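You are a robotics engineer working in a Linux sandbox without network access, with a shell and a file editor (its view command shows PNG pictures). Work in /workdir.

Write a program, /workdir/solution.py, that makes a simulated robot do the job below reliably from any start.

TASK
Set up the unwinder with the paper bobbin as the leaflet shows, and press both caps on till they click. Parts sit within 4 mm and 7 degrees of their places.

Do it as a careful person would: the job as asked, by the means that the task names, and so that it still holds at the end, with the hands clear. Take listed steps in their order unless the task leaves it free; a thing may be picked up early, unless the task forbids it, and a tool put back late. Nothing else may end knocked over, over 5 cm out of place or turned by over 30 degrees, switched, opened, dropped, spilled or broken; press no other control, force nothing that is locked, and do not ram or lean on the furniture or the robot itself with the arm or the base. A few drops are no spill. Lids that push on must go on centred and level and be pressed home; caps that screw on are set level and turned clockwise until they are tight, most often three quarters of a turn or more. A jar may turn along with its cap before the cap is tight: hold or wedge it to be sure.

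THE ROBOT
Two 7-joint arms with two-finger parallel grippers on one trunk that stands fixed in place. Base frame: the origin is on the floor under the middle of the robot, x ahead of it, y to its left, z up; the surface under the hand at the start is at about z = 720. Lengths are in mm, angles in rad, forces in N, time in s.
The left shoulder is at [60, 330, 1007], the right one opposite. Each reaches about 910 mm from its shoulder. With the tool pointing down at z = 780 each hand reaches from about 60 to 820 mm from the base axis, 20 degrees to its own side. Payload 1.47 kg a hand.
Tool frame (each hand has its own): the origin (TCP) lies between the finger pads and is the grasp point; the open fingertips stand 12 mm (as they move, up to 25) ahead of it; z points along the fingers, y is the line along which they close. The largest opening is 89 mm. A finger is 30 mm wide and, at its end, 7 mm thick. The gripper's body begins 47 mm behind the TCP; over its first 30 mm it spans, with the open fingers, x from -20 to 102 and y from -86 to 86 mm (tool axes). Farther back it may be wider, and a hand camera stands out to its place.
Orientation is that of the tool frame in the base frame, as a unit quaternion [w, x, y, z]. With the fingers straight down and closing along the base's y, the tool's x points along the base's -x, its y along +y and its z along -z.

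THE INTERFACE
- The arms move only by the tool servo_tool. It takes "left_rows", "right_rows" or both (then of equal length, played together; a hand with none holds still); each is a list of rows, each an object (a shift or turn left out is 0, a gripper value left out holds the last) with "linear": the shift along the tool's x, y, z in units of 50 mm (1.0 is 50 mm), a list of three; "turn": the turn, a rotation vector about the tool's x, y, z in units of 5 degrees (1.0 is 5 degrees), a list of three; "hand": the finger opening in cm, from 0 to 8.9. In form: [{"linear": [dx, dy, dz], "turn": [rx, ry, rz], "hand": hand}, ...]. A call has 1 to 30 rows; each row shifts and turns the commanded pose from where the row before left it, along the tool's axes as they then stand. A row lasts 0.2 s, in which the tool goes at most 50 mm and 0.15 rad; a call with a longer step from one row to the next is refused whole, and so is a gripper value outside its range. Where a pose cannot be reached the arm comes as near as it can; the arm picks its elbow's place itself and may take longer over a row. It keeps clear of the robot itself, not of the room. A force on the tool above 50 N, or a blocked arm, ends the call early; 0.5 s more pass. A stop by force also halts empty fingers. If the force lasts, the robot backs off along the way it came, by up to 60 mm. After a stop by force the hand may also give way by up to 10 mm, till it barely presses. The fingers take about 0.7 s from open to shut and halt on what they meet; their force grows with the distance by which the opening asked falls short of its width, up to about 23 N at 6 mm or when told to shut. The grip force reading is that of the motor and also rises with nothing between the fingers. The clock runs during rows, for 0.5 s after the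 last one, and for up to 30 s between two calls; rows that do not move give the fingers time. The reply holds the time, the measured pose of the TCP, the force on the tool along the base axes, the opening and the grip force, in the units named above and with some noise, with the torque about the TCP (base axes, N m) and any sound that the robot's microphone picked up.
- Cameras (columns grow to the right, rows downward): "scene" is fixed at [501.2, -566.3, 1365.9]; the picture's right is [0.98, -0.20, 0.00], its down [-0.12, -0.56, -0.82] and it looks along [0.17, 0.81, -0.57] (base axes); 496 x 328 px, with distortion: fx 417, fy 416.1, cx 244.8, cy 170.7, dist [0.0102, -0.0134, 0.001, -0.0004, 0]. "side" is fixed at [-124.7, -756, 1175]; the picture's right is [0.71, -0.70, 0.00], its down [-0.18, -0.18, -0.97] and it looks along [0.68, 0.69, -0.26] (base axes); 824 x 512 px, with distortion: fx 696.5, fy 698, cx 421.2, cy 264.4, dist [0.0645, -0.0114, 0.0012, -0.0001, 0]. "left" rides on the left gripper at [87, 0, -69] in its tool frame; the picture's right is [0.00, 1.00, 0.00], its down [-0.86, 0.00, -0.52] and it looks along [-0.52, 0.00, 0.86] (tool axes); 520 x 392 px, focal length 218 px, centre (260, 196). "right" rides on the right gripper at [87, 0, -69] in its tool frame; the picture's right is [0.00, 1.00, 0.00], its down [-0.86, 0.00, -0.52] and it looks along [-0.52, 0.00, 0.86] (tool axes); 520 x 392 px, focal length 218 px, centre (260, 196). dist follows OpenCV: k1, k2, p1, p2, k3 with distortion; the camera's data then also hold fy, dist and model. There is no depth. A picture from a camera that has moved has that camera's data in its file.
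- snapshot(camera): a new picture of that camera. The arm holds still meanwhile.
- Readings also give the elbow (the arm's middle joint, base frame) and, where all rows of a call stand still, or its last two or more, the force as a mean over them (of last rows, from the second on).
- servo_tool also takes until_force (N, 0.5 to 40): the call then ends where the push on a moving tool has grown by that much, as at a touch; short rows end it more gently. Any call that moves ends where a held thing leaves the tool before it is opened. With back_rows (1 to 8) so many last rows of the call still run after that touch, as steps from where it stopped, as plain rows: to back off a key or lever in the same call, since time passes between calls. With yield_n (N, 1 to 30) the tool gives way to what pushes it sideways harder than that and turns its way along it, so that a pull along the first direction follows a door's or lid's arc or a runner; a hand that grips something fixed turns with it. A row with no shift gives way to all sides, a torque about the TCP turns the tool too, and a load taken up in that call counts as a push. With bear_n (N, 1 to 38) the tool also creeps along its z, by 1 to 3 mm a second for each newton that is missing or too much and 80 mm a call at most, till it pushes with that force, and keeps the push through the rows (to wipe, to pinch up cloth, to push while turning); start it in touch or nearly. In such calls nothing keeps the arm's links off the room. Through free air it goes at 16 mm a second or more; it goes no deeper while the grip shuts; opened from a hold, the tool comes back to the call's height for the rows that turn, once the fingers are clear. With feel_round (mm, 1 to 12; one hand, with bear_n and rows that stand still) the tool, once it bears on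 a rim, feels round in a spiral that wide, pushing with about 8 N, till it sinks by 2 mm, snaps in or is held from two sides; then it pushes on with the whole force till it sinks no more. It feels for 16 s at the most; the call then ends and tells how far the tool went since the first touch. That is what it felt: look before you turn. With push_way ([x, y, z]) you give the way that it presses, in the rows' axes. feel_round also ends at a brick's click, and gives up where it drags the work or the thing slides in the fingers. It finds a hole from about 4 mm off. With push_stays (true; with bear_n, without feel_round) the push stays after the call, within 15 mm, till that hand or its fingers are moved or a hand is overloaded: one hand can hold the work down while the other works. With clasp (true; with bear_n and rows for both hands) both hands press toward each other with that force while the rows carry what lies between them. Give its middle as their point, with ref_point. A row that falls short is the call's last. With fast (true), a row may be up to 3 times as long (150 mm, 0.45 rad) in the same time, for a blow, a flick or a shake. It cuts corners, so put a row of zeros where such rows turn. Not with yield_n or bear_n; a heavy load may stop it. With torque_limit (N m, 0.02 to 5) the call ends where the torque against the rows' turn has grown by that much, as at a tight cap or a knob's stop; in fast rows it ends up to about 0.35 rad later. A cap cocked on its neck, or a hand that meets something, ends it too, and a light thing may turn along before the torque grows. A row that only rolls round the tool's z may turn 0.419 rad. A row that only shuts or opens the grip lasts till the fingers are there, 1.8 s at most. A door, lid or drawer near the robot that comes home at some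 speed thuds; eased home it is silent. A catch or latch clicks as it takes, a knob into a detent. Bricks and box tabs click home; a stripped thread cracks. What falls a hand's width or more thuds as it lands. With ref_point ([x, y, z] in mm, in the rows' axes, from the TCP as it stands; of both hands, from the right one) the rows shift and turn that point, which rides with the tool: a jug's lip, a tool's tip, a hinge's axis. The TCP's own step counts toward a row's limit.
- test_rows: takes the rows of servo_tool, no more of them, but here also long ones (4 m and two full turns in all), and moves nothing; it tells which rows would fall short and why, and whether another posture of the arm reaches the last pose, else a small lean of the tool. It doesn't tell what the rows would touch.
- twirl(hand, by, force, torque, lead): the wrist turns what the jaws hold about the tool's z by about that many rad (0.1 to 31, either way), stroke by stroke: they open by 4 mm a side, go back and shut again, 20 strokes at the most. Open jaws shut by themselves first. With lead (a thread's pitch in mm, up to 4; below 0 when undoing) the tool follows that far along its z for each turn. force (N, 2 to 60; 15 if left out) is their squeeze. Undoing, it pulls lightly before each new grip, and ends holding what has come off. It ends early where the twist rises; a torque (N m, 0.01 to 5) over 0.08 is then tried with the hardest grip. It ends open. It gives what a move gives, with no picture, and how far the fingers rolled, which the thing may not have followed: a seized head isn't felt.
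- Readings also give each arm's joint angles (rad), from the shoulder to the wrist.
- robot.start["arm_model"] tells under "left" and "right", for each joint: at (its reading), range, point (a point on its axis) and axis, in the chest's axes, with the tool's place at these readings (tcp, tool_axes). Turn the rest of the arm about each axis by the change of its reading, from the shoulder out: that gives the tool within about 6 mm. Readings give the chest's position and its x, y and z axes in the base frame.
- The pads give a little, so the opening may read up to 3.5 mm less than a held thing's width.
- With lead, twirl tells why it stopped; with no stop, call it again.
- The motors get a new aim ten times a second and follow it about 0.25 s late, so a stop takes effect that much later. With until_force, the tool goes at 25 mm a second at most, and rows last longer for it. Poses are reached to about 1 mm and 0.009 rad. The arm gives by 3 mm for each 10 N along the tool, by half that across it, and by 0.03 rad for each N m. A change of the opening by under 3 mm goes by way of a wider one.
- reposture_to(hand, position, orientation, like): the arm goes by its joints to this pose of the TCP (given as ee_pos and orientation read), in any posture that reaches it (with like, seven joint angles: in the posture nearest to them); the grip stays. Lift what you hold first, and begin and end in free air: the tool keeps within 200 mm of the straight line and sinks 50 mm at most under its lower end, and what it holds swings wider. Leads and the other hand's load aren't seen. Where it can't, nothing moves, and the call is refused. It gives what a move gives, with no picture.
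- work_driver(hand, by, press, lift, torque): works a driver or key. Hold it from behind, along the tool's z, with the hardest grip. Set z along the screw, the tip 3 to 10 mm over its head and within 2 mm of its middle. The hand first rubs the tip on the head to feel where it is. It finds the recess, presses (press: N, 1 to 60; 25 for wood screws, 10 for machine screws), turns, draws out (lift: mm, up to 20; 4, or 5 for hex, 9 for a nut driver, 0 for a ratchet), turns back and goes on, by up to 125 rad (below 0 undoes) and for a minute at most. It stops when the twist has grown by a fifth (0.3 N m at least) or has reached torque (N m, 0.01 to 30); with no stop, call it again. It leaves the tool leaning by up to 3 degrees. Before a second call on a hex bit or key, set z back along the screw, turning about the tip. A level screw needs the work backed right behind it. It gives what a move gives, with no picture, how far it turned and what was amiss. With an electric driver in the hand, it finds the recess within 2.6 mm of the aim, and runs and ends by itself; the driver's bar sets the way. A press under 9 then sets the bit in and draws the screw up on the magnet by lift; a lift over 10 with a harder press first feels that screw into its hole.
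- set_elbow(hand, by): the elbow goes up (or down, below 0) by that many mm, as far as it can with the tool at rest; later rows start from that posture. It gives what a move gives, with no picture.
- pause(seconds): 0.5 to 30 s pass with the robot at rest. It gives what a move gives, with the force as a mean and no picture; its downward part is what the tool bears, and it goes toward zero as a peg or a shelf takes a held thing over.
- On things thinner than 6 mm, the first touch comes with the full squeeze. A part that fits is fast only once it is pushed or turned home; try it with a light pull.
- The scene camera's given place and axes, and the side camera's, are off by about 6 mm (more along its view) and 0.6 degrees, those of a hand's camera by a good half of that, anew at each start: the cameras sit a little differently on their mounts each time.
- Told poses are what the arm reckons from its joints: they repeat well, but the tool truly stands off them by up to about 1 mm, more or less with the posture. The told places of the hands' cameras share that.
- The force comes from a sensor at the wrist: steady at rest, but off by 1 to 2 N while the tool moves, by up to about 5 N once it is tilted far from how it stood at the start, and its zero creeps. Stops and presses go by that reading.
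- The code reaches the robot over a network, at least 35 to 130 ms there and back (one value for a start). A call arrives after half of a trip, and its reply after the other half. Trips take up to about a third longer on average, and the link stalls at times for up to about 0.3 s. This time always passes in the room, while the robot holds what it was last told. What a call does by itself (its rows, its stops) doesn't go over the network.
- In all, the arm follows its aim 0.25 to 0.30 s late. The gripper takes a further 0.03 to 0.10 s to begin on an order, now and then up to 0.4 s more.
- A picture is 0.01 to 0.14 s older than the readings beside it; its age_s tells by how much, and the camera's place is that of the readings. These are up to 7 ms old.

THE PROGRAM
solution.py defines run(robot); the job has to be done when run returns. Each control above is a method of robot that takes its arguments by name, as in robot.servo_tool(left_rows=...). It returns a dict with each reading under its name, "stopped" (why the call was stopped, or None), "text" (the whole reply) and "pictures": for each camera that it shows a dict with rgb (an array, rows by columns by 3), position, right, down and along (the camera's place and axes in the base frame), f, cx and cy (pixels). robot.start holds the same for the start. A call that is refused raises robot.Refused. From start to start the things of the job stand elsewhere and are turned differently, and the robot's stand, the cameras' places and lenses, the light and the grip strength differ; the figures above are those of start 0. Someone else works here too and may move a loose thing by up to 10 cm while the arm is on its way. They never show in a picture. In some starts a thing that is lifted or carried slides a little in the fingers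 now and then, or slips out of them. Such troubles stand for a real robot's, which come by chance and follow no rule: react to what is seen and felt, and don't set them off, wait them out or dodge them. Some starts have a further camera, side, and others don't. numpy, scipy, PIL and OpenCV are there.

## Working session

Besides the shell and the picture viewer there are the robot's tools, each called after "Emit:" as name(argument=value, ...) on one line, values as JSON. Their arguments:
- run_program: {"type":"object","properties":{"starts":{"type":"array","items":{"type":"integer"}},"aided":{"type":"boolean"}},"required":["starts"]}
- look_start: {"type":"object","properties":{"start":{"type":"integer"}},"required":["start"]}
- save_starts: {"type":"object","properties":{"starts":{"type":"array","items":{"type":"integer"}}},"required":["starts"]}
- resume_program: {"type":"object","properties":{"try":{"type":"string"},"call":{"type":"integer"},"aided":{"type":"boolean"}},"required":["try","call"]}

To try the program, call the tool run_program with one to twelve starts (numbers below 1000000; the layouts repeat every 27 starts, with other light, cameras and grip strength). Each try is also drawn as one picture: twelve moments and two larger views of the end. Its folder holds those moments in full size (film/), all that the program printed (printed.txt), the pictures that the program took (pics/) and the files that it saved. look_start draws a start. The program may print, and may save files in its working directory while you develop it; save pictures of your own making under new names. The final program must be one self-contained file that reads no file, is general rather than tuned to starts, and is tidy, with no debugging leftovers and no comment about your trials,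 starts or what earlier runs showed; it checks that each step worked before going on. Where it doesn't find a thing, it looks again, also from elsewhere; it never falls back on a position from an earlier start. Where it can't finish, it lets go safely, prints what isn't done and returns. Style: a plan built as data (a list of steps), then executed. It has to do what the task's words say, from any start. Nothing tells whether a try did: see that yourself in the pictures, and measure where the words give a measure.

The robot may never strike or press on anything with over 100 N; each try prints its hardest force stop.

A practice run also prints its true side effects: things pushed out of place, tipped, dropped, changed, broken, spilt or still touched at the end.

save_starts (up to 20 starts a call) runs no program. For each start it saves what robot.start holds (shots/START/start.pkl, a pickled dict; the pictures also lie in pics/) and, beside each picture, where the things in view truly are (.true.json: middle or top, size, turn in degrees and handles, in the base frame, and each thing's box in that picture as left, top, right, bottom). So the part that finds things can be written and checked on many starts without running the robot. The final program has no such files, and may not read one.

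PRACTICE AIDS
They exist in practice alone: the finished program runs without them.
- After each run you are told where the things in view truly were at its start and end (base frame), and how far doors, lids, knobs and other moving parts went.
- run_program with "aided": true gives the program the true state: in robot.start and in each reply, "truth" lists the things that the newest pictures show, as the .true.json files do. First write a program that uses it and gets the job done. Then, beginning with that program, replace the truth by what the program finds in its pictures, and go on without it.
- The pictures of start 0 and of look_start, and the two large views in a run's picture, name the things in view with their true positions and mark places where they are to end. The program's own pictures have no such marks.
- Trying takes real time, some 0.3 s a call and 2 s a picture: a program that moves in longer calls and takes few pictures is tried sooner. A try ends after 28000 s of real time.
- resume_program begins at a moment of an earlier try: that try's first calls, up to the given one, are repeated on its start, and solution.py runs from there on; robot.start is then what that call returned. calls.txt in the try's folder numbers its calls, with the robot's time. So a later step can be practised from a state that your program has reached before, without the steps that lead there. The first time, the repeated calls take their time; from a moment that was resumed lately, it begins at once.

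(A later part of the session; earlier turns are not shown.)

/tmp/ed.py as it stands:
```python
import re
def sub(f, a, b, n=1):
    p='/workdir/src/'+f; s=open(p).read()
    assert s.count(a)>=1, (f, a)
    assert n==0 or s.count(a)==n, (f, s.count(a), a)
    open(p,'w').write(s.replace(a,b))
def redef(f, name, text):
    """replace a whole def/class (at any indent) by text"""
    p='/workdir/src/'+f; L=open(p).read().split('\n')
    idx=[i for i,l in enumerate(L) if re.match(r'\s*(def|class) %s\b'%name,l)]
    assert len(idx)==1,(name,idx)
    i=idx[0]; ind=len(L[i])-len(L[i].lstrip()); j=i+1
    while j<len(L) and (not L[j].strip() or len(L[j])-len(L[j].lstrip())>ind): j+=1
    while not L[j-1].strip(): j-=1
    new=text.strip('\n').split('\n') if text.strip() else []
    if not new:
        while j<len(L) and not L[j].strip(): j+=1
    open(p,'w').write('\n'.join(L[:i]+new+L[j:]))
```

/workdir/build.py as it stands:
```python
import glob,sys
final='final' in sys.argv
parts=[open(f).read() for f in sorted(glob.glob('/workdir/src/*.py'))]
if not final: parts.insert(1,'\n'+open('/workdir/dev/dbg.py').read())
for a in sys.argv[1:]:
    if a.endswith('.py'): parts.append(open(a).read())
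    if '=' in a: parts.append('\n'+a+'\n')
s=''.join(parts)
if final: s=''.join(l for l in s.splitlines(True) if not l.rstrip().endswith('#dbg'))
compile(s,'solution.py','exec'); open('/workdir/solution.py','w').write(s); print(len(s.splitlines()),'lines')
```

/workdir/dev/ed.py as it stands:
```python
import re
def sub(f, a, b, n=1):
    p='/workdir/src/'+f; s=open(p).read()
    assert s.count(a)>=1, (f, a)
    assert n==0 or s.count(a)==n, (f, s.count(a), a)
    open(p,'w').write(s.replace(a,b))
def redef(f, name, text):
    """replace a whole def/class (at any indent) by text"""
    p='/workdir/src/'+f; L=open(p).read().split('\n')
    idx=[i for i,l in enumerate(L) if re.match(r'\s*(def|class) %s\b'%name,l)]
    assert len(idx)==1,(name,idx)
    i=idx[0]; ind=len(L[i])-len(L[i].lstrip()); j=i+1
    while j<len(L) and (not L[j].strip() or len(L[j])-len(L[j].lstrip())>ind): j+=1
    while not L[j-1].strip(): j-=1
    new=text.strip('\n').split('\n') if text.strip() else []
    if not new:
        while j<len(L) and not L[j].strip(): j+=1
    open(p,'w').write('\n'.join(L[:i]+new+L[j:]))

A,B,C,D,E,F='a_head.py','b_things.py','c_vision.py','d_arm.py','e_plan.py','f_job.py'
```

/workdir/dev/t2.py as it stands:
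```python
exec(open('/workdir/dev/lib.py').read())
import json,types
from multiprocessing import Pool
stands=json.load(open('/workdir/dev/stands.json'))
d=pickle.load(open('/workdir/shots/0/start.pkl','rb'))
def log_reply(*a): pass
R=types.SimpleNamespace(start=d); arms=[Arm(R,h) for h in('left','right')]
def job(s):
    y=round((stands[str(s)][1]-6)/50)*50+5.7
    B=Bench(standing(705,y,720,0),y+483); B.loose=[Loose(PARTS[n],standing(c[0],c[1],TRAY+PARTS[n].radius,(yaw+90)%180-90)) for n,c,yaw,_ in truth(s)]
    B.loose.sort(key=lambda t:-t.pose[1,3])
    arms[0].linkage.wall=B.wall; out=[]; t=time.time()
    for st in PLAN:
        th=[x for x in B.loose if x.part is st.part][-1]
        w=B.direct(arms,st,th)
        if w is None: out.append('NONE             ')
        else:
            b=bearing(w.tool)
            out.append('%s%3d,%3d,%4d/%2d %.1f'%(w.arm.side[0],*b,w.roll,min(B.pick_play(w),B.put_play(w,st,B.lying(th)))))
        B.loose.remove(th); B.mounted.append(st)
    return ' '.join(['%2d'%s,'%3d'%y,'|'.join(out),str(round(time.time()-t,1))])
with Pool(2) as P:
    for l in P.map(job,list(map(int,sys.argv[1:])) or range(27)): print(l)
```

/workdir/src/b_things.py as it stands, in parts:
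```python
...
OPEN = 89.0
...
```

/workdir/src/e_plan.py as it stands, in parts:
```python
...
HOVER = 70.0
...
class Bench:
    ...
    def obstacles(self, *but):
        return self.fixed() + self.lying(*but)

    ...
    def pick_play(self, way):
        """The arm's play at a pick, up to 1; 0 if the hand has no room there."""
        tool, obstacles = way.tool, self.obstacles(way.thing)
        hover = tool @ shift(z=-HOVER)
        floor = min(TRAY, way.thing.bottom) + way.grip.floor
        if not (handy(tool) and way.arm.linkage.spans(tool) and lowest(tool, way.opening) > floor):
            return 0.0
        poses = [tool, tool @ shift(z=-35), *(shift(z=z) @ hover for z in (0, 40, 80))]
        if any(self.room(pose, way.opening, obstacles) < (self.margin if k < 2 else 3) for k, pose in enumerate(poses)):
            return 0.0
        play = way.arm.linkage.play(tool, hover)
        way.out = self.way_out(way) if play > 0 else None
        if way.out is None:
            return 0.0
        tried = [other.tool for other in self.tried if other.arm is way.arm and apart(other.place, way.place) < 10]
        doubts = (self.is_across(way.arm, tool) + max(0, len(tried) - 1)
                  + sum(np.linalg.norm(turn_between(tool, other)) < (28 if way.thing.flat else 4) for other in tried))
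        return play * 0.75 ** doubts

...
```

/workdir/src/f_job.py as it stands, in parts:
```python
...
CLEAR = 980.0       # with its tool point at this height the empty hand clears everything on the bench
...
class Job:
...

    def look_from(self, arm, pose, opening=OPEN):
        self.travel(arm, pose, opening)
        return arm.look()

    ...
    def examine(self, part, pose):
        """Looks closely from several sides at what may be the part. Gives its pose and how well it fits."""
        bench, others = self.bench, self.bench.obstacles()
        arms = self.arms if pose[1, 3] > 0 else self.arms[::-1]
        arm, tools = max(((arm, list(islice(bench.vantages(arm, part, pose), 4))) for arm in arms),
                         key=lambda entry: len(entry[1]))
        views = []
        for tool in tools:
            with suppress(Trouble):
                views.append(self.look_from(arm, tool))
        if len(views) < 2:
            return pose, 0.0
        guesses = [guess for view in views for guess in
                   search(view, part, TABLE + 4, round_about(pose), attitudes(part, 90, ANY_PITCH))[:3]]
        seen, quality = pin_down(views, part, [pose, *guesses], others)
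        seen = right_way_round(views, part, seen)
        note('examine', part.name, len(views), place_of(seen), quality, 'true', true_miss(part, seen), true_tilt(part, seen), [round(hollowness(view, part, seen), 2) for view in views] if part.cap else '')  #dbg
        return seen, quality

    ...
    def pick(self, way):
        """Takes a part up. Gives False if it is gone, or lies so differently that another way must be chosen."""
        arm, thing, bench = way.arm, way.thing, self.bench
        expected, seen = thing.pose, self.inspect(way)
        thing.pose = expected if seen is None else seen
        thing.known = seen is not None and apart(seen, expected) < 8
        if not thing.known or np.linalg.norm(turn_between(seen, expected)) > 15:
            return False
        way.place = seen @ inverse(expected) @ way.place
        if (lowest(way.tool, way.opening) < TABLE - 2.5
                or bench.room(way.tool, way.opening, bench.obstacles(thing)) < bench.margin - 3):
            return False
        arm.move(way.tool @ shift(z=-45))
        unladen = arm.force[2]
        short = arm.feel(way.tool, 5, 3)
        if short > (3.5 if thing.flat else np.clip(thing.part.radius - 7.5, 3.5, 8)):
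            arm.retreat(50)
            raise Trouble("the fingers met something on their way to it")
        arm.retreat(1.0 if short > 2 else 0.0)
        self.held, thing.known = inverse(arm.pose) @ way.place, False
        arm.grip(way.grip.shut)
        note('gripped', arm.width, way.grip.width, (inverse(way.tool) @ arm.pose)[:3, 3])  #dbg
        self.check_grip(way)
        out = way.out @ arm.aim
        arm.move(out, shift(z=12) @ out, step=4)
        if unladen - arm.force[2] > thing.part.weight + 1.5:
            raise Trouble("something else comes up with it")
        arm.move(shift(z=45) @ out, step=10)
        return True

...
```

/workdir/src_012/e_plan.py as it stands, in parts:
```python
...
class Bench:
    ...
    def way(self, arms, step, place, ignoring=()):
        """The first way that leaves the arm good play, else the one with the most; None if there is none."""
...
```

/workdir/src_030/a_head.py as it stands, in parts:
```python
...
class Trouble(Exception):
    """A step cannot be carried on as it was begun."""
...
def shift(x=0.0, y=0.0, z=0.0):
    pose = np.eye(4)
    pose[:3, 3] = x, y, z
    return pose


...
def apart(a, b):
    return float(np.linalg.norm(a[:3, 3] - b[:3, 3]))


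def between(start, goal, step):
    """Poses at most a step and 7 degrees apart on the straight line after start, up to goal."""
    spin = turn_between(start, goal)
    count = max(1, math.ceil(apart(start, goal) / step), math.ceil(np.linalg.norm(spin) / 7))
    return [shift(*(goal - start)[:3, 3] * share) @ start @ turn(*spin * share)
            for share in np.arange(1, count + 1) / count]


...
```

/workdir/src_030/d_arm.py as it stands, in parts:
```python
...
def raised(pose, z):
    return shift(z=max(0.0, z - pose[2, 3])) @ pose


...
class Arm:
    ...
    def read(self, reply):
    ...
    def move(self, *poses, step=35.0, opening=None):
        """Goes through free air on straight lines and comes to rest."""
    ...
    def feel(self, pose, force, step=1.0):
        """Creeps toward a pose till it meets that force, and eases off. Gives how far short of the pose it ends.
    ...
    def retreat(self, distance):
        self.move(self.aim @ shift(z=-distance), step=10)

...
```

```bash
cd /workdir && cat src/c_vision.py; diff -r src_030 src | head -150
```

```text
# ---------------------------------------------------------------- seeing

SATURATED = math.log(255)


def pixels_at(image, where, how=cv2.INTER_LINEAR):
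    where = np.asarray(where, np.float32)
    return cv2.remap(image, where[..., 0], where[..., 1], how, borderMode=cv2.BORDER_REPLICATE)


def colour_of_table(tints, last):
    """The middle of the tints that are like the table's last one. At first the greenest are taken for the table."""
    if last is None:
        purple = tints[:, 0] + tints[:, 1]
        last = np.median(tints[purple <= np.percentile(purple, 25)], axis=0)
    alike = np.abs(tints - last)[:, :2].max(1) < 0.08
    return np.median(tints[alike], axis=0) if alike.sum() > 8000 else last


class View:
    """A hand camera's picture, with the tool's pose and opening at that time."""

    def __init__(self, picture, tool, width, mount=MOUNT, table_colour=None):
        self.tool, self.width, self.mount = tool, width, mount
        self.focal = picture["f"]
        self.centre = np.array([picture["cx"], picture["cy"]]) - 0.5
        self.size = np.array(picture["rgb"].shape[1::-1])
        rgb = cv2.GaussianBlur(picture["rgb"][..., :3].astype(np.float32), (0, 0), 0.6)
        self.logs = red, green, blue = cv2.split(np.log(rgb + 6))
        self.tint = np.dstack([red - green, blue - green, green])
        gripper = np.zeros(rgb.shape[:2], np.uint8)
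        for solid in fingers(width) + PALM:
            corners = carry(inverse(mount), solid.skin)
            corners = self.project(corners[corners[:, 2] > 20]).round().astype(np.int32)
            cv2.fillConvexPoly(gripper, cv2.convexHull(corners), 1)
        self.free = (1 - cv2.dilate(gripper, np.ones((5, 5), np.uint8))).astype(np.float32)
        self.table_colour = colour_of_table(self.tint[self.free > 0], table_colour)
        rgb *= max(1.0, 135 / math.exp(self.table_colour[2]))
        self.channels = rgb @ np.array([[0.3, 0.3, 0.3], [1, -1, 0], [0.5, 0.5, -1]], np.float32).T
        self.maps = {"dark": np.clip(2.2 - 0.45 * np.log(rgb.mean(2) + 10), 0, 1) * 1.5}

    @property
    def camera(self):
        return self.tool @ self.mount

    def project(self, points):
        """Pixels of points given in the camera's frame."""
        return points[..., :2] / np.maximum(points[..., 2:], 1) * self.focal + self.centre

    def inside(self, where):
        return ((where > 4) & (where < self.size - 5)).all(-1)

    def at_height(self, pixel, z):
        eye = self.camera[:3, 3]
        ray = self.camera[:3, :3] @ np.r_[(pixel - self.centre) / self.focal, 1]
        return eye + ray * (z - eye[2]) / ray[2]

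    def odds(self, mean, spread):
        """How well each pixel suits a colour. A channel that is at its limit may truly be higher."""
        redder, bluer, bright = np.float32(mean) + self.table_colour
        red, green, blue = self.logs
        green = np.where(green > SATURATED, np.maximum(green, blue - bluer), green)
        red = np.where(red > SATURATED, np.maximum(red, green + redder), red)
        misses = (red - green - redder, blue - green - bluer, green - bright)
        squares = sum((miss / width) ** 2 for miss, width in zip(misses, spread))
        return (1 + squares / 5) ** -4 / math.sqrt(math.prod(spread))

    def colour(self, name):
        """For each pixel, the chance that it has that colour."""
        if name not in self.maps:
            odds = {other: self.odds(*colour) for other, colour in COLOURS.items()}
            total = sum(odds.values()) + 0.005
            self.maps.update({other: odds[other] / (total - odds.get(ALIKE.get(other), 0)) for other in odds})
        return self.maps[name]

    def edges(self, where, normals, reach, colour=None, brightness=1.0):
        """How far along each normal the edge lies, and how strong it is.

        With a colour it is where that colour ends, otherwise any change, brightness counting as told.
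        """
        steps = np.arange(-reach - 1, reach + 1.01, 0.25)
        lines = where[:, None] + steps[:, None] * normals[:, None]
        along = normals[:, None, ::-1] * (1, -1)
        image = self.channels if colour is None else self.colour(colour)
        profile = sum(pixels_at(image, lines + k * along, cv2.INTER_CUBIC) for k in (-1, 0, 1)) / 3
        change, steps = profile[:, 4:] - profile[:, :-4], steps[2:-2]
        if colour is None:
            change[..., 0] *= np.reshape(brightness, (-1, 1))
            change = np.linalg.norm(change, axis=2)
        else:
            change = 50 * np.maximum(-change, 0)
        peaks = (change[:, 1:-1] >= change[:, :-2]) & (change[:, 1:-1] > change[:, 2:])
        merit = peaks * np.sqrt(change[:, 1:-1]) * np.exp(-0.5 * (steps[1:-1] / reach) ** 2)
        best, rows = merit.argmax(1) + 1, np.arange(len(where))
        before, top, after = (change[rows, best + k] for k in (-1, 0, 1))
        offset = np.clip(0.5 * (before - after) / np.minimum(before - 2 * top + after, -1e-6), -1, 1)
        return steps[best] + 0.25 * offset, np.where(merit.max(1) > 0, top, 0)


def outline_points(view, solid, seen, spacing):
    """Points of a solid's outline, in its own frame, and their outward normals in the picture.

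    seen is the solid's pose in the camera's frame.
    """
    ends = solid.outline(inverse(seen)[:3, 3])
    flat = view.project(carry(seen, ends))
    ways = flat[:, 1] - flat[:, 0]
    lengths = np.clip(np.linalg.norm(ways, axis=1), 1e-6, 900)
    run = np.cumsum(lengths)
    marks = np.arange(spacing / 2, run[-1] if len(run) else 0, spacing)
    i = np.searchsorted(run, marks)
    points = ends[i, 1] + ((run[i] - marks) / lengths[i])[:, None] * (ends[i, 0] - ends[i, 1])
    normals = ways[i, ::-1] * (1, -1) / np.linalg.norm(ways[i], axis=1, keepdims=True)
    outward = flat[i, 0] - flat.mean((0, 1))
    return points, normals * np.sign((outward * normals).sum(1, keepdims=True))


class Outline:
    """Some solids in one view. seen(x) gives their pose in the camera's frame for the unknowns x."""

    def __init__(self, view, solids, colour, seen, others=()):
        self.view, self.solids, self.colour, self.seen = view, solids, colour, seen
        self.screens = [(solid, inverse(view.mount)) for solid in fingers(view.width) + PALM]
        self.screens += [(solid, inverse(view.camera) @ pose) for solid, pose in others]

    def shown(self, points, screens=()):
        """Which points, given in the camera's frame, nothing hides."""
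        keep = self.view.inside(self.view.project(points))
        for solid, pose in [*self.screens, *screens]:
            back = inverse(pose)
            keep &= ~solid.hides(back[:3, 3], carry(back, points), 1.0)
        return keep

    def measure(self, x, reach):
        rough, seen, found = reach > 4, self.seen(x), []
        for solid in self.solids:
            if rough and solid.shiny:
                continue
            points, normals = outline_points(self.view, solid, seen, 2.5)
            keep = self.shown(carry(seen, points), [(other, seen) for other in self.solids if other is not solid])
            found.append(np.c_[points, normals, np.full(len(points), 0.08 if solid.shiny else 0.5)][keep])
        found = np.concatenate(found)
        return found[:, :3], found[:, 3:5], (self.colour if rough else None), found[:, 5]


class FingerOutline:
    """The open fingers in one view. seen(x) gives the tool's pose in the camera's frame."""

    def __init__(self, view, seen):
        self.view, self.seen = view, seen

    def measure(self, x, reach):
        points, along, out = finger_marks(self.view.width)
        flat, ahead, outside = (self.view.project(carry(self.seen(x), points + d)) for d in (0, along, out))
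        normals = (ahead - flat)[:, ::-1] * (1, -1)
        normals *= np.sign(((outside - flat) * normals).sum(1, keepdims=True))
        return points, normals / np.linalg.norm(normals, axis=1, keepdims=True), ("dark" if reach > 3 else None), 1.0


def fit(outlines, start, spread, reaches):
    """Changes the unknowns until the outlines lie on the pictures' edges.

    spread tells how well each is known beforehand. Gives them with the share of points that agree.
    """
    start = np.array(start, float)
    x, pull = start.copy(), (0.6 / np.array(spread, float)) ** 2
    agreeing = []
    for reach in reaches:
        slopes, misses, strengths = [], [], []
        for outline in outlines:
            points, normals, colour, brightness = outline.measure(x, reach)
            if len(points):
                flat, *moved = (outline.view.project(carry(outline.seen(x + step), points))
                                for step in np.r_[[0 * x], 0.01 * np.eye(len(x))])
                miss, strength = outline.view.edges(flat, normals, reach, colour, brightness)
                slopes.append((((np.array(moved) - flat) * normals).sum(2) / 0.01).T)
                misses.append(miss)
                strengths.append(strength)
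        if sum(map(len, misses)) < 10:
            return start, 0.0
        slope, miss, strength = map(np.concatenate, (slopes, misses, strengths))
        step = np.zeros(len(x))
        for scale in (reach, reach / 2, reach / 3, reach / 4):
            weight = np.clip(strength / 8, 0, 1) ** 2 / (1 + ((miss - slope @ step) / scale) ** 2) ** 2
            step = np.linalg.solve(slope.T @ (weight[:, None] * slope) + np.diag(pull),
                                   slope.T @ (weight * miss) - pull * (x - start))
        x = x + step
        agreeing = (np.abs(miss - slope @ step) < 0.8) & (strength > 4)
    return x, float(np.mean(agreeing))


def attitudes(part, widest=90, pitches=(0,)):
    """The yaws and pitches to try in a search for a part."""
    fine = 5 if part.radius > 40 else 9
    return [(yaw, pitch) for pitch in pitches for yaw in
            (np.arange(-widest, widest + 1, fine) if pitch == 0 else np.arange(0, 360 if pitch < 90 else 1, 3 * fine))]


def search(view, part, level, tiles, turns):
    """Likely poses of a part whose lowest point is at a level, turned by one of the (yaw, pitch) pairs.

    tiles are the middles (x, y) of the 40 mm squares to look in.
    """
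    colour = cv2.GaussianBlur(view.colour(part.colour), (0, 0), 1.0)
    soft = cv2.GaussianBlur(view.channels, (0, 0), 0.8) * np.float32([0.7, 1, 1])
    back = inverse(view.camera)
    grid = np.array([(x, y, 0) for x in np.arange(-19, 20, 2.5) for y in np.arange(-19, 20, 2.5)])
    patch = cv2.blur(colour * view.free, (7, 7))
    found = []
    for x, y in tiles:
        probes = view.project(carry(back, grid + (x, y, level + part.radius)))[None]
        if (pixels_at(patch, probes) * view.inside(probes)).max() < 0.2:
            continue
        for yaw, pitch in turns:
            pose = standing(x, y, level + part.height(pitch), yaw, pitch)
            seen = back @ pose
            spacing = (2 * part.radius + part.length) * view.focal / max(seen[2, 3], 50) / 20
            points, normals = outline_points(view, part.solid, seen, spacing)
            flat = view.project(carry(seen, points) + (grid @ back[:3, :3].T)[:, None])
            shown = view.inside(flat) * pixels_at(view.free, flat)
            inner, core = flat - 2.5 * normals, (flat + flat.mean(1, keepdims=True)) / 2
            step = np.linalg.norm(pixels_at(soft, flat - 1.7 * normals) - pixels_at(soft, flat + 1.7 * normals), axis=2)
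            merit = (2 * step / (step + 12) + np.sqrt(pixels_at(colour, core) * pixels_at(colour, inner))) / 3
            merit = (merit * shown).sum(1) / np.maximum(shown.sum(1), 0.75 * len(points))
            found.append((merit.max(), shift(*grid[merit.argmax()]) @ pose))
    poses = []
    for _, pose in sorted(found, key=lambda entry: -entry[0]):
        if len(poses) < 25 and all(apart(pose, other) > 8 or abs(pose[:3, 1] @ other[:3, 1]) < 0.94 for other in poses):
            poses.append(pose)
    return poses


def settle(views, part, pose, others=(), free=False, reaches=(3, 3, 2, 2, 1.5)):
    """The pose of a part that best fits the views near the given one, and how well it fits, up to 1.

    Unless it is free, the part only slides and turns on its level.
    """
    def moved(x):
        return shift(*pose[:3, 3] + x[:3]) @ turn(*x[3:]) @ shift(*-pose[:3, 3]) @ pose

    outlines = [Outline(view, [part.solid], part.colour, lambda x, back=inverse(view.camera): back @ moved(x), others)
                for view in views]
    x, _ = fit(outlines, np.zeros(6), (8, 8, 4, 8, 8, 15) if free else (8, 8, 0.15, 0.01, 0.01, 15), reaches)
    qualities = sorted(support(outline, x) * filled(outline, part, x) for outline in outlines)
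    return moved(x), qualities[-2:][0]


def support(outline, x):
    """How well edges bear an outline out on all of its sides, up to 1."""
    points, normals, _, _ = outline.measure(x, 2)
    if len(points) < 10:
        return 0.0
    miss, strength = outline.view.edges(outline.view.project(carry(outline.seen(x), points)), normals, 2, None, 0.7)
    agreement = strength ** 2 / (strength ** 2 + 25) * np.exp(-0.5 * (miss / 0.8) ** 2)
    main = np.linalg.eigh(normals.T @ normals)[1].T
    weights = np.clip(np.r_[main, -main] @ normals.T - 0.6, 0, 1)
    return float(np.prod((weights @ agreement + 0.03) / (weights.sum(1) + 0.2)) ** 0.35)


def filled(outline, part, x):
    """How well the colour inside a part's outline suits the part, up to 1."""
    points = carry(outline.seen(x), part.filling)
    shown = outline.shown(points)
    if shown.mean() < 0.25:
        return 0.0
    colour = pixels_at(outline.view.colour(part.colour), outline.view.project(points[shown])[None])
    return min(1.0, float(np.sqrt(colour).mean()) / 0.7)


def locate(view, part, level, tiles, turns, others=()):
    """The distinct poses in which a part may rest on a level, with their fit, the best first."""
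    found = [settle([view], part, pose, others, free=abs(pose[2, 1]) > 0.1)
             for pose in search(view, part, level, tiles, turns)]
    poses = []
    for pose, quality in sorted(found, key=lambda entry: -entry[1]):
        if all(apart(pose, other) > max(25, 0.8 * part.radius) for other, _ in poses):
            poses.append((pose, quality))
    return poses


def resting(part, pose, level):
    """The nearest pose in which a part rests on its rim or on a face."""
    x, y, _, yaw, pitch = place_of(pose)
    pitch = 90 * round(pitch / 90)
    return standing(x, y, level + part.height(pitch), yaw, pitch)


def pin_down(views, part, guesses, others):
    """A part's pose from several views and some guesses at it, and how well it fits, up to 1.

    A pose in which it rests level on the table or a tray is preferred to one that fits about as well.
    """
    found = [settle(views, part, guess, others, True, reaches) for guess in guesses
             for reaches in ((3, 3, 3, 2, 2, 1.5), (9, 6, 4, 3, 2, 2, 1.5))]
    pose, best = max(found, key=lambda entry: entry[1])
    roughs = guesses + [rough for rough, quality in found if quality >= 0.6 * best]
    found = [settle(views, part, resting(part, rough, level), others) for rough in roughs
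             for level in (TRAY, TABLE) if apart(resting(part, rough, level), rough) < 6]
    off_level = min(apart(rest, pose) + part.radius * math.dist(rest[:3, 1], pose[:3, 1])
                    for rest in (resting(part, pose, TRAY), resting(part, pose, TABLE)))
    doubtful = off_level < 4 or carry(pose, part.solid.points)[:, 2].min() < TABLE - 2.5
    return max([(pose, (0.45 if doubtful else 0.8) * best), *found], key=lambda entry: entry[1])


def round_about(pose):
    return [pose[:2, 3] + (x, y) for x in (-20, 20) for y in (-20, 20)]


def hollowness(view, part, pose):
    """How strongly a view speaks for a cap's hole being in its +y face; below zero if it speaks against."""
    eye = carry(inverse(pose), view.camera[:3, 3])
    rings = [[(r * math.cos(angle), math.copysign(part.length / 2, eye[1]), r * math.sin(angle))
              for angle in np.arange(0, 6.2, 0.4)] for r in part.radius * np.array([0.06, 0.16, 0.26, 0.62])]
    flat = view.project(carry(inverse(view.camera) @ pose, rings))
    *middle, rest = pixels_at(view.tint, flat)[..., 2]
    darker = min(np.percentile(np.median(rest) - np.array(middle), 85), 0.6)
    return float((darker - 0.15) * (eye[1] / np.linalg.norm(eye)) ** 3 * pixels_at(view.free, flat).min())


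def right_way_round(views, part, pose):
    """The pose, turned end for end if the views show that a cap's hole is in its other face."""
    wrong = part.cap and sum(hollowness(view, part, pose) for view in views) < -0.005
    return pose @ turn(z=180) if wrong else pose


def silhouette(view, solid, pose):
    flat = view.project(carry(inverse(view.camera) @ pose, solid.points))
    mask = np.zeros(view.free.shape, np.uint8)
    return cv2.fillConvexPoly(mask, cv2.convexHull(np.clip(16 * flat, -1e5, 1e5).astype(np.int32)), 1, shift=4)


def stand_guess(view):
    """The stand's rough place (x, y, z, yaw) from the largest blue patch, or None."""
    blue = view.colour("blue") * view.free
    count, _, stats, middles = cv2.connectedComponentsWithStats((blue > 0.5).astype(np.uint8))
    if count < 2 or stats[1:, 4].max() < 600:
        return None
    middle = view.at_height(middles[1 + stats[1:, 4].argmax()], TABLE + 30)
    gain = (blue - 0.4) * view.free

    def merit(place):
        return gain[sum(silhouette(view, solid, standing(*place)) for solid in STAND_BODY) > 0].sum()

    def climb(place):
        for size in (8, 4, 2, 1):
            steps = [sign * size * axis for axis in np.eye(4)[[0, 1, 3]] for sign in (-1, 1)]
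            while merit(better := max((place + step for step in steps), key=merit)) > merit(place):
                place = better
        return place

    return max((climb(np.array([middle[0] + 25, middle[1] - 20, TABLE, yaw])) for yaw in (-40, 0, 40)), key=merit)


def calibrate(views, place):
    """The stand's place and the camera's true mount from several views of the stand and the fingers."""
    outlines = []
    for view in views:
        outlines.append(FingerOutline(view, lambda x: inverse(MOUNT @ nudge(x[4:]))))
        outlines.append(Outline(view, STAND, "blue", lambda x, tool=view.tool:
                                inverse(tool @ MOUNT @ nudge(x[4:])) @ standing(*x[:4])))
    x, share = fit(outlines, np.r_[place, np.zeros(6)], (30, 30, 0.4, 10, 2, 2, 3, 0.12, 0.12, 0.12),
                   (16, 16, 12, 8, 6, 4, 3, 2, 2, 2))
    return x[:4], MOUNT @ nudge(x[4:]), share


def wall_beside(view, stand):
    """The y at which the table ends on the left of the stand, or as far as it is seen."""
    ys = np.arange(stand[1, 3] + 100, stand[1, 3] + 800, 4)
    points = np.array([(x, y, TABLE) for y in ys for x in stand[0, 3] + np.arange(-120, 180, 10)])
    flat = view.project(carry(inverse(view.camera), points)).reshape(len(ys), -1, 2)
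    green = (pixels_at(view.colour("green"), flat) * view.inside(flat)).mean(1)
    return float(ys[np.cumsum(green - 0.3).argmax()])


def refit(view, part, pose, spread, starts, others=()):
    """A part's pose near the given one, tried from several nudges of it, and how well it fits, up to 1."""
    outline = Outline(view, [part.solid], part.colour, lambda x: inverse(view.camera) @ pose @ nudge(x), others)
    found = []
    for start in starts:
        x, _ = fit([outline], start, spread, (4, 4, 3, 2, 2, 1.5))
        found.append((support(outline, x) * filled(outline, part, x), x))
    quality, x = max(found, key=lambda entry: entry[0] / (1 + np.abs(entry[1]).sum() / 100))
    return pose @ nudge(x), quality


def seen_in_hand(view, part, expected, on_faces, others):
    """The pose of a held part that may have slid from the expected one, and how well it fits, up to 1."""
    if on_faces:
        pace = min(5.5, part.radius / 5)
        slides = [(pace * x, 0, pace * z, 0, 0, 0) for x in range(-3, 4) for z in range(-3, 2)]
        return refit(view, part, expected, (3, 0.5, 3, 1, 0.01, 1), [np.zeros(6), *slides], others)
    tips, spread = ((0,), 0.3) if part.cap else ((-20, -10, 0, 10, 20), 4)
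    slides = [(0, y, z, tip, 0, 0) for y in (-4, 0, 4) for z in (-9, -6, -3, 0) for tip in tips]
    seen, quality = refit(view, part, expected, (0.4, 3, 3, spread, 0.01, 1), slides, others)
    # One view tells distance poorly, and a part does not slide along its level axis.
    ray, axis = (seen - view.camera)[:3, 3], expected[:3, 1]
    return shift(*-ray * ((seen - expected)[:3, 3] @ axis) / (ray @ axis)) @ seen, quality


def bare_spots(view, spots, radius, part, pose):
    """The spots (x, y) round which nothing but the table is seen, or a part that lies flat on it."""
    bare = view.colour("green") * view.free
    if apart(resting(part, pose, TABLE), pose) < 2:
        bare = np.maximum(bare, cv2.dilate(silhouette(view, part.solid, pose), np.ones((7, 7), np.uint8)))
    disc = np.array([(r * math.cos(angle), r * math.sin(angle), TABLE)
                     for r in np.linspace(0, radius, 6) for angle in np.arange(0, 6.3, 0.2)])
    flat = view.project(carry(inverse(view.camera), [disc + (x, y, 0) for x, y in spots]))
    shares = (pixels_at(bare, flat) * view.inside(flat) > 0.3).mean(1)
    return [spot for spot, share in zip(spots, shares) if share > 0.985]
diff -r src_030/b_things.py src/b_things.py
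87a88,89
>     link = [(y + 2, tip - 46), (y + 11, tip - 37), (y + 20, tip - 42), (y + 36, tip - 60), (11, -76), (45, -91)]
>     knuckle = [(y + 31, tip - 57), *((52 + 0.8 * y, tip - 0.36 * y - back) for back in (61, 67)), (47, -90)]
90d91
<         link = [(y + 2, tip - 46), (y + 11, tip - 37), (y + 20, tip - 42), (y + 36, tip - 60), (11, -76), (45, -91)]
93c94,95
<                    Solid([(x, side * a, b) for x in (-18, 18) for a, b in link])]
---
>                    Solid([(x, side * a, b) for x in (-18, 18) for a, b in link]),
>                    Solid([(x, side * a, b) for x in (-7, 7) for a, b in knuckle])]
99c101,102
< BODY = PALM + [box(68, 106, -20, 20, -100, -52), box(-62, -30, -25, 25, -140, -90)]
---
> BODY = PALM + [slab([(30, -130), (30, -110), (72, -70), (98, -60), (108, -82), (85, -102)], -18, 18),
>                box(-57, -25, -19, 19, -120, -79)]
diff -r src_030/e_plan.py src/e_plan.py
18c18
<     skew: tuple = (0, 0, 0)     # the turn that the fingers give the part as they shut
---
>     skew: tuple = (0,) * 6  # the nudge that the fingers give the part as they shut
80,81c80,86
<     """The grip with the fingertips that far past a pose, or as far as the floor allows. None if it has no hold."""
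<     turned, pose = turn(*skew) @ turn(y=-tilt), pose @ shift(z=depth - fingertip(width))
---
>     """The grip with the fingertips that far past a pose, or as far as the floor allows. None if it has no hold.
> 
>     skew is the turn, about that pose, that the fingers give the part as they shut.
>     """
>     pivot = carry(turn(y=-tilt), pose[:3, 3])
>     skew = (*pivot - carry(turn(*skew), pivot), *skew)
>     turned, pose = nudge(skew) @ turn(y=-tilt), pose @ shift(z=depth - fingertip(width))
94c99
<     """Grips from all sides that serve to move a part that stands on its rim, the plainest first."""
---
>     """Grips from all sides that serve to move a part that stands or leans on its rim, the plainest first."""
99c104,108
<         on_faces = shift(z=part.radius - 18 + 6 * shallow if wide else 0.55 * part.radius * shallow) @ DOWN
---
>         height = part.radius - 18 + 6 * shallow if wide else 0.55 * part.radius * shallow
>         for cant, side in product((0, -18, 18), (0, -40, 40, -75, 75) if wide else (0,)):
>             on_faces = shift(*carry(turn(y=side), (0, 0, height))) @ DOWN
>             options.append((effort + abs(cant) + abs(side) / 5,
>                             astride(part, part.length, on_faces, depth, slope, (cant, 0, skew), floor)))
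101,102d109
<         options += [(effort + abs(cant), astride(part, part.length, on_faces, depth, slope, (cant, 0, skew), floor))
<                     for cant in (0, -18, 18)]
299,300c306,307
<         ways = [Way(arm, thing, end @ turn(*grip.skew) @ turn(y=-tilt), grip) for end in ends for tilt in grip.tilts
<                 if (end[2, 1] < -0.7 if grip.for_flat else not thing.flat)]
---
>         ways = [Way(arm, thing, end @ nudge(grip.skew) @ turn(y=-tilt), grip) for end in ends for tilt in grip.tilts
>                 if (end[2, 1] < -0.7 if grip.for_flat else abs(end[2, 1]) < 0.95)]
344d350
<         grips = for_raising(thing.part) if thing.flat else for_moving(thing.part)
346c352
<         for grip, arm in product(grips, arms):
---
>         for grip, arm in product(for_moving(thing.part) + for_raising(thing.part), arms):
diff -r src_030/f_job.py src/f_job.py
164c164
<         note('hover', part.name, arm.side, bearing(way.tool), way.roll, place_of(seen), (seen - pose)[:3, 3], turn_between(pose, aligned(seen, pose)), quality, 'true', true_miss(part, aligned(seen, pose)), way.grip.skew)  #dbg
---
>         note('hover', part.name, arm.side, bearing(way.tool), way.roll, place_of(seen), (seen - pose)[:3, 3], turn_between(pose, aligned(seen, pose)), quality, 'true', true_miss(part, aligned(seen, pose)), np.array(way.grip.skew[3:]), way.grip.pose[:3, 3], way.grip.tilts[0])  #dbg
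```

```bash
cd /workdir && python3 - <<'EOF'
exec(open('/workdir/dev/ed.py').read())
sub(E,'''        poses = [tool, tool @ shift(z=-35), *(shift(z=z) @ hover for z in (0, 40, 80))]
        if any(self.room(pose, way.opening, obstacles) < (self.margin if k < 2 else 3) for k, pose in enumerate(poses)):
            return 0.0
''','''        poses = [tool, *between(tool, hover, 15), shift(z=40) @ hover, shift(z=80) @ hover]
        if any(self.room(pose, way.opening, obstacles) < (self.margin if apart(pose, tool) < 45 else 3)
               for pose in poses):
            return 0.0
''')
sub(F,'''            arm.retreat(50)
            raise Trouble("the fingers met something on their way to it")''','''            arm.move(way.tool @ shift(z=-HOVER), step=10)
            raise Trouble("the fingers met something on their way to it")''')
sub(F,'''        with suppress(Trouble):
            arm.retreat(40)
''','''        with suppress(Trouble):
            self.withdraw(arm)
''')
sub(F,'''    def look_from(self, arm, pose, opening=OPEN):''','''    def withdraw(self, arm):
        """Feels the empty hand's way back along its fingers, to where there is room above it, and then up."""
        def room(pose):
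            return min(10, *(self.bench.room(shift(z=z) @ pose, arm.width, self.bench.obstacles()) for z in (0, 30, 60)))

        arm.feel(max((arm.aim @ shift(z=-back) for back in (40, 70, 20, 0)), key=room), 10, 5)
        arm.feel(raised(arm.aim, min(CLEAR, arm.aim[2, 3] + 60)), 10, 5)

    def look_from(self, arm, pose, opening=OPEN):''')
EOF
python3 build.py final && python3 dev/lint.py; python3 build.py; (time python3 dev/t2.py) 2>&1 | tail -32
```

```text
1819 lines
long 1368 121 return min(10, *(self.bench.room(shift(z=z) @ pose, arm.widt
1906 lines
 0 155 l-12,-21, -29/25 1.0|l-12,-21, -29/25 1.0|NONE             |r  5,-24,  11/25 1.0|l-12,-21, -29/25 1.0|r  0,  0, -77/25 1.0|l  0,  0,-119/25 1.0|r  0,  0, -78/25 1.0 8.0
 1 155 l  3,-24,   7/25 1.0|l  3,-24,   7/25 1.0|r  0,  0, -82/35 1.0|r  3,-24,   7/25 1.0|l  3,-24,   7/25 1.0|r  0,  0, -82/25 1.0|l  0,  0, -82/25 1.0|r  0,  0, -82/25 1.0 2.5
 2 105 l -7,-13, -28/25 1.0|l-11,-22, -28/25 1.0|r  0,  0, -84/25 1.0|r  2,-24,   6/25 1.0|l-11,-22, -28/25 1.0|r  4,  0, -83/25 1.0|l  0,  0,-118/25 1.0|r  0,  0, -84/25 1.0 2.7
 3  55 l -1,-14,  -7/25 1.0|l -3,-24,  -7/25 1.0|r  0,  0, -83/25 1.0|r  3,-24,   6/25 1.0|l -3,-24,  -7/25 1.0|r  0, -7, -83/25 1.0|l  0,  0, -97/25 1.0|r  0,  0, -83/25 1.0 3.0
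 4 205 l  0,-14,   0/25 1.0|l  0,-25,   0/25 1.0|r  1, -7, -78/45 1.0|r  7,-34,  11/35 1.0|l  0,-25,   0/25 1.0|r  3,-14, -77/35 1.0|l  0,  0, -90/35 1.0|r  4,  1, -77/25 1.0 4.7
 5  55 l -3,-14, -12/25 1.0|l -5,-24, -12/25 1.0|r  0,  0,-102/25 1.0|r -5,-24, -12/25 1.0|l -5,-24, -12/25 1.0|r  0,  0,-101/25 1.0|l  0,  0,-102/25 1.0|r  0,  0,-102/25 1.0 2.7
 6  55 l  4,-24,   9/25 1.0|l  4,-24,   9/25 1.0|r  0,  0, -90/25 1.0|r  0,-25,   0/25 1.0|l  4,-24,   9/25 1.0|r  0,  0, -90/25 1.0|l  0,  0, -80/25 1.0|r  0,  0, -90/25 1.0 2.6
 7 105 l  1,-14,   3/25 1.0|l  1,-24,   3/25 1.0|r  0,  0,-102/25 1.0|r -5,-24, -12/25 1.0|l  1,-24,   3/25 1.0|r  0,  0,-102/25 1.0|l  0,  0, -86/25 1.0|r  0,  0,-102/25 1.0 2.7
 8 105 l  1,-14,   6/25 1.0|l  2,-24,   6/25 1.0|r  0,  0,-124/25 1.0|r-13,-20, -34/25 1.0|l  2,-24,   6/25 1.0|r  0,  0,-123/25 1.0|l  0,  0, -84/25 1.0|r  0,  0,-124/25 1.0 2.7
 9  55 l 10,-22,  24/25 1.0|l 10,-22,  24/25 1.0|r  0,  0, -91/25 1.0|r  0,-24,  -1/25 1.0|l 10,-22,  24/25 1.0|r  0,  0, -91/25 1.0|l  0,  0, -65/25 1.0|r  0,  0, -91/25 1.0 2.4
10  55 l -3,-14, -14/25 1.0|l -6,-24, -14/25 1.0|r  0,  0,-111/25 1.0|r -8,-23, -21/25 1.0|l -6,-24, -14/25 1.0|r  0,  0,-110/25 1.0|l  0,  0,-105/25 1.0|r  0,  0,-110/25 1.0 2.6
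11 205 l -8,-23, -20/25 1.0|l -8,-23, -20/25 1.0|r  0,  0, -82/45 1.0|r  3,-24,   7/35 1.0|l -8,-23, -20/25 1.0|r  0,  0, -82/35 1.0|l  0,  0,-110/35 1.0|r  0,  0, -82/25 1.0 3.0
12  55 l -2, -4, -34/25 1.0|l-13,-20, -34/25 1.0|r  0,  0, -97/25 1.0|r -3,-24,  -7/25 1.0|l -8,-12, -34/25 1.0|r  0,  0, -97/25 1.0|l  4, -2,-124/25 1.0|r  0,  0, -97/25 1.0 2.9
13 105 l  1,-14,   4/25 1.0|l  2,-24,   4/25 1.0|r  0,  0,-102/25 1.0|r -5,-24, -12/25 1.0|l  2,-24,   4/25 1.0|r  0,  0,-101/25 1.0|l  0,  0, -85/25 1.0|r  0,  0,-101/25 1.0 2.6
14 255 l  0,-25,   0/25 1.0|l  0,-25,   0/25 1.0|r  9,  0, -87/45 1.0|r  1,-24,   2/45 1.0|l  0,-25,   0/25 1.0|r  0,  0, -86/45 1.0|l  0,  0, -90/35 1.0|r  0,  0, -86/25 1.0 4.5
15 105 l  0,-14,   0/25 1.0|l  0,-25,   0/25 1.0|r  0,  0, -68/25 1.0|r  9,-23,  22/25 1.0|l  0,-25,   0/25 1.0|r  0,  0, -67/25 1.0|l  0,  0, -90/25 1.0|r  0,  0, -68/25 1.0 2.6
16  55 l -6,-13, -24/25 1.0|l-10,-22, -24/25 1.0|r  0,  0,-109/25 1.0|r -8,-23, -19/25 1.0|l -6,-13, -24/25 1.0|r  0,  0,-108/25 1.0|l  4, -2,-114/25 1.0|r  0,  0,-109/25 1.0 3.0
17 155 l-10,-22, -24/25 1.0|l-10,-22, -24/25 1.0|r  0,  0, -59/35 1.0|r 12,-21,  30/25 1.0|l-10,-22, -24/25 1.0|r  0,  0, -59/25 1.0|l  0,  0,-114/25 1.0|r  0,  0, -59/25 1.0 2.6
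18 105 l  1,-14,   4/25 1.0|l  2,-24,   4/25 1.0|r  0,  0, -84/25 1.0|r  2,-24,   6/25 1.0|l  2,-24,   4/25 1.0|r  0,  0, -83/25 1.0|l  0,  0, -85/25 1.0|r  0,  0, -84/25 1.0 2.6
19 205 l  0,-24,   0/25 1.0|l  0,-24,   0/25 1.0|r  0,  0,-114/45 1.0|r-10,-22, -24/35 1.0|l  0,-24,   0/25 1.0|r  0,  0,-114/35 1.0|l  0,  0, -89/35 1.0|r  0,  0,-114/25 1.0 2.9
20 205 l  0,-14,   1/25 1.0|l  0,-24,   1/25 1.0|r  0,  0,-111/45 1.0|r -8,-23, -21/35 1.0|l  0,-24,   1/25 1.0|r  0,  0,-110/35 1.0|l  0,  0, -88/35 1.0|r  0,  0,-111/25 1.0 3.0
21  55 l  0,-14,  -2/25 1.0|l  0,-24,  -2/25 1.0|r  0,  0,-112/25 1.0|r -9,-23, -22/25 1.0|l  0,-24,  -2/25 1.0|r  0,  0,-111/25 1.0|l  0,  0, -92/25 1.0|r  0,  0,-111/25 1.0 2.5
22 205 l  0,-14,  -3/25 1.0|l -1,-24,  -3/25 1.0|r  4,  0, -87/35 1.0|r  1,-34,   2/35 1.0|l -1,-24,  -3/25 1.0|r  0, -7, -86/35 1.0|l  0,  0, -93/35 1.0|r  0,  0, -87/25 1.0 3.7
23 205 l 10,-22,  26/25 1.0|l 10,-22,  26/25 1.0|r  0,  0,-103/45 1.0|r -5,-24, -13/35 1.0|l 10,-22,  26/25 1.0|r  0,  0,-103/35 1.0|l  0,  0, -64/35 1.0|r  0,  0,-103/25 1.0 2.8
24  55 l  3,-14,  13/25 1.0|l  5,-24,  13/25 1.0|NONE             |r  8,-23,  19/25 1.0|l  5,-24,  13/25 1.0|r  0,  0, -70/25 1.0|l  0,  0, -77/25 1.0|r  0,  0, -71/25 1.0 6.8
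25 205 l-12,-21, -31/25 1.0|l-12,-21, -31/25 1.0|r 14, -4,-108/25 1.0|r-13,-42, -18/35 1.0|l-12,-21, -31/25 1.0|r  9, -2,-107/25 1.0|l  0,  0,-121/35 1.0|r  0,  0,-108/25 1.0 4.1
26 105 l  1,-24,   3/25 1.0|l  1,-24,   3/25 1.0|r  0,  0, -88/25 1.0|r  0,-24,   1/25 1.0|l  1,-24,   3/25 1.0|r  0,  0, -88/25 1.0|l  0,  0, -86/25 1.0|r  0,  0, -88/25 1.0 2.4

real	0m48.899s
user	1m27.634s
sys	0m0.319s
```

```bash
cd /workdir && python3 - <<'EOF'
exec(open('/workdir/dev/ed.py').read())
redef(F,'withdraw','''    def withdraw(self, arm):
        """Feels the empty hand's way back along its fingers, to where there is room above it, and then up."""
        obstacles = self.bench.obstacles()

        def room(pose):
            return min(10, *(self.bench.room(shift(z=z) @ pose, arm.width, obstacles) for z in (0, 30, 60)))

        arm.feel(max((arm.aim @ shift(z=-back) for back in (40, 70, 20, 0)), key=room), 10, 5)
        arm.feel(raised(arm.aim, min(CLEAR, arm.aim[2, 3] + 60)), 10, 5)
''')
EOF
python3 build.py final && python3 dev/lint.py; rm -rf src_038; cp -r src src_038; python3 build.py "DROP={0:0.4,2:0.4,3:0.3,5:0.3,6:0.4,7:0.3}" "AT_SHAFT=0.2"; tail -5 solution.py; cat dev/lg
```

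```text
1821 lines
1912 lines
            job.park()

DROP={0:0.4,2:0.4,3:0.3,5:0.3,6:0.4,7:0.3}

AT_SHAFT=0.2
#!/bin/bash
# lg run [from to]: summary, or all lines in a time span
f=$(ls -d /workdir/runs/$1* | head -1)/log.txt
if [ -z "$2" ]; then grep -v '   view' $f | awk '!/^ *[0-9.]+    \. / || /sound|click|heard|passed its limit|left the tool|short/' | sed 's/ j \[[^]]*\]//; s/array//g' | cut -c1-${W:-200}
else awk -v a=$2 -v b=$3 '$1>=a && $1<=b' $f | sed 's/ j \[[^]]*\]//; s/array//g; s/stopped in row/row/; s/: the force on the tool changed by as much.*line, a/ FELT/' | cut -c1-${W:-170}; fi
```

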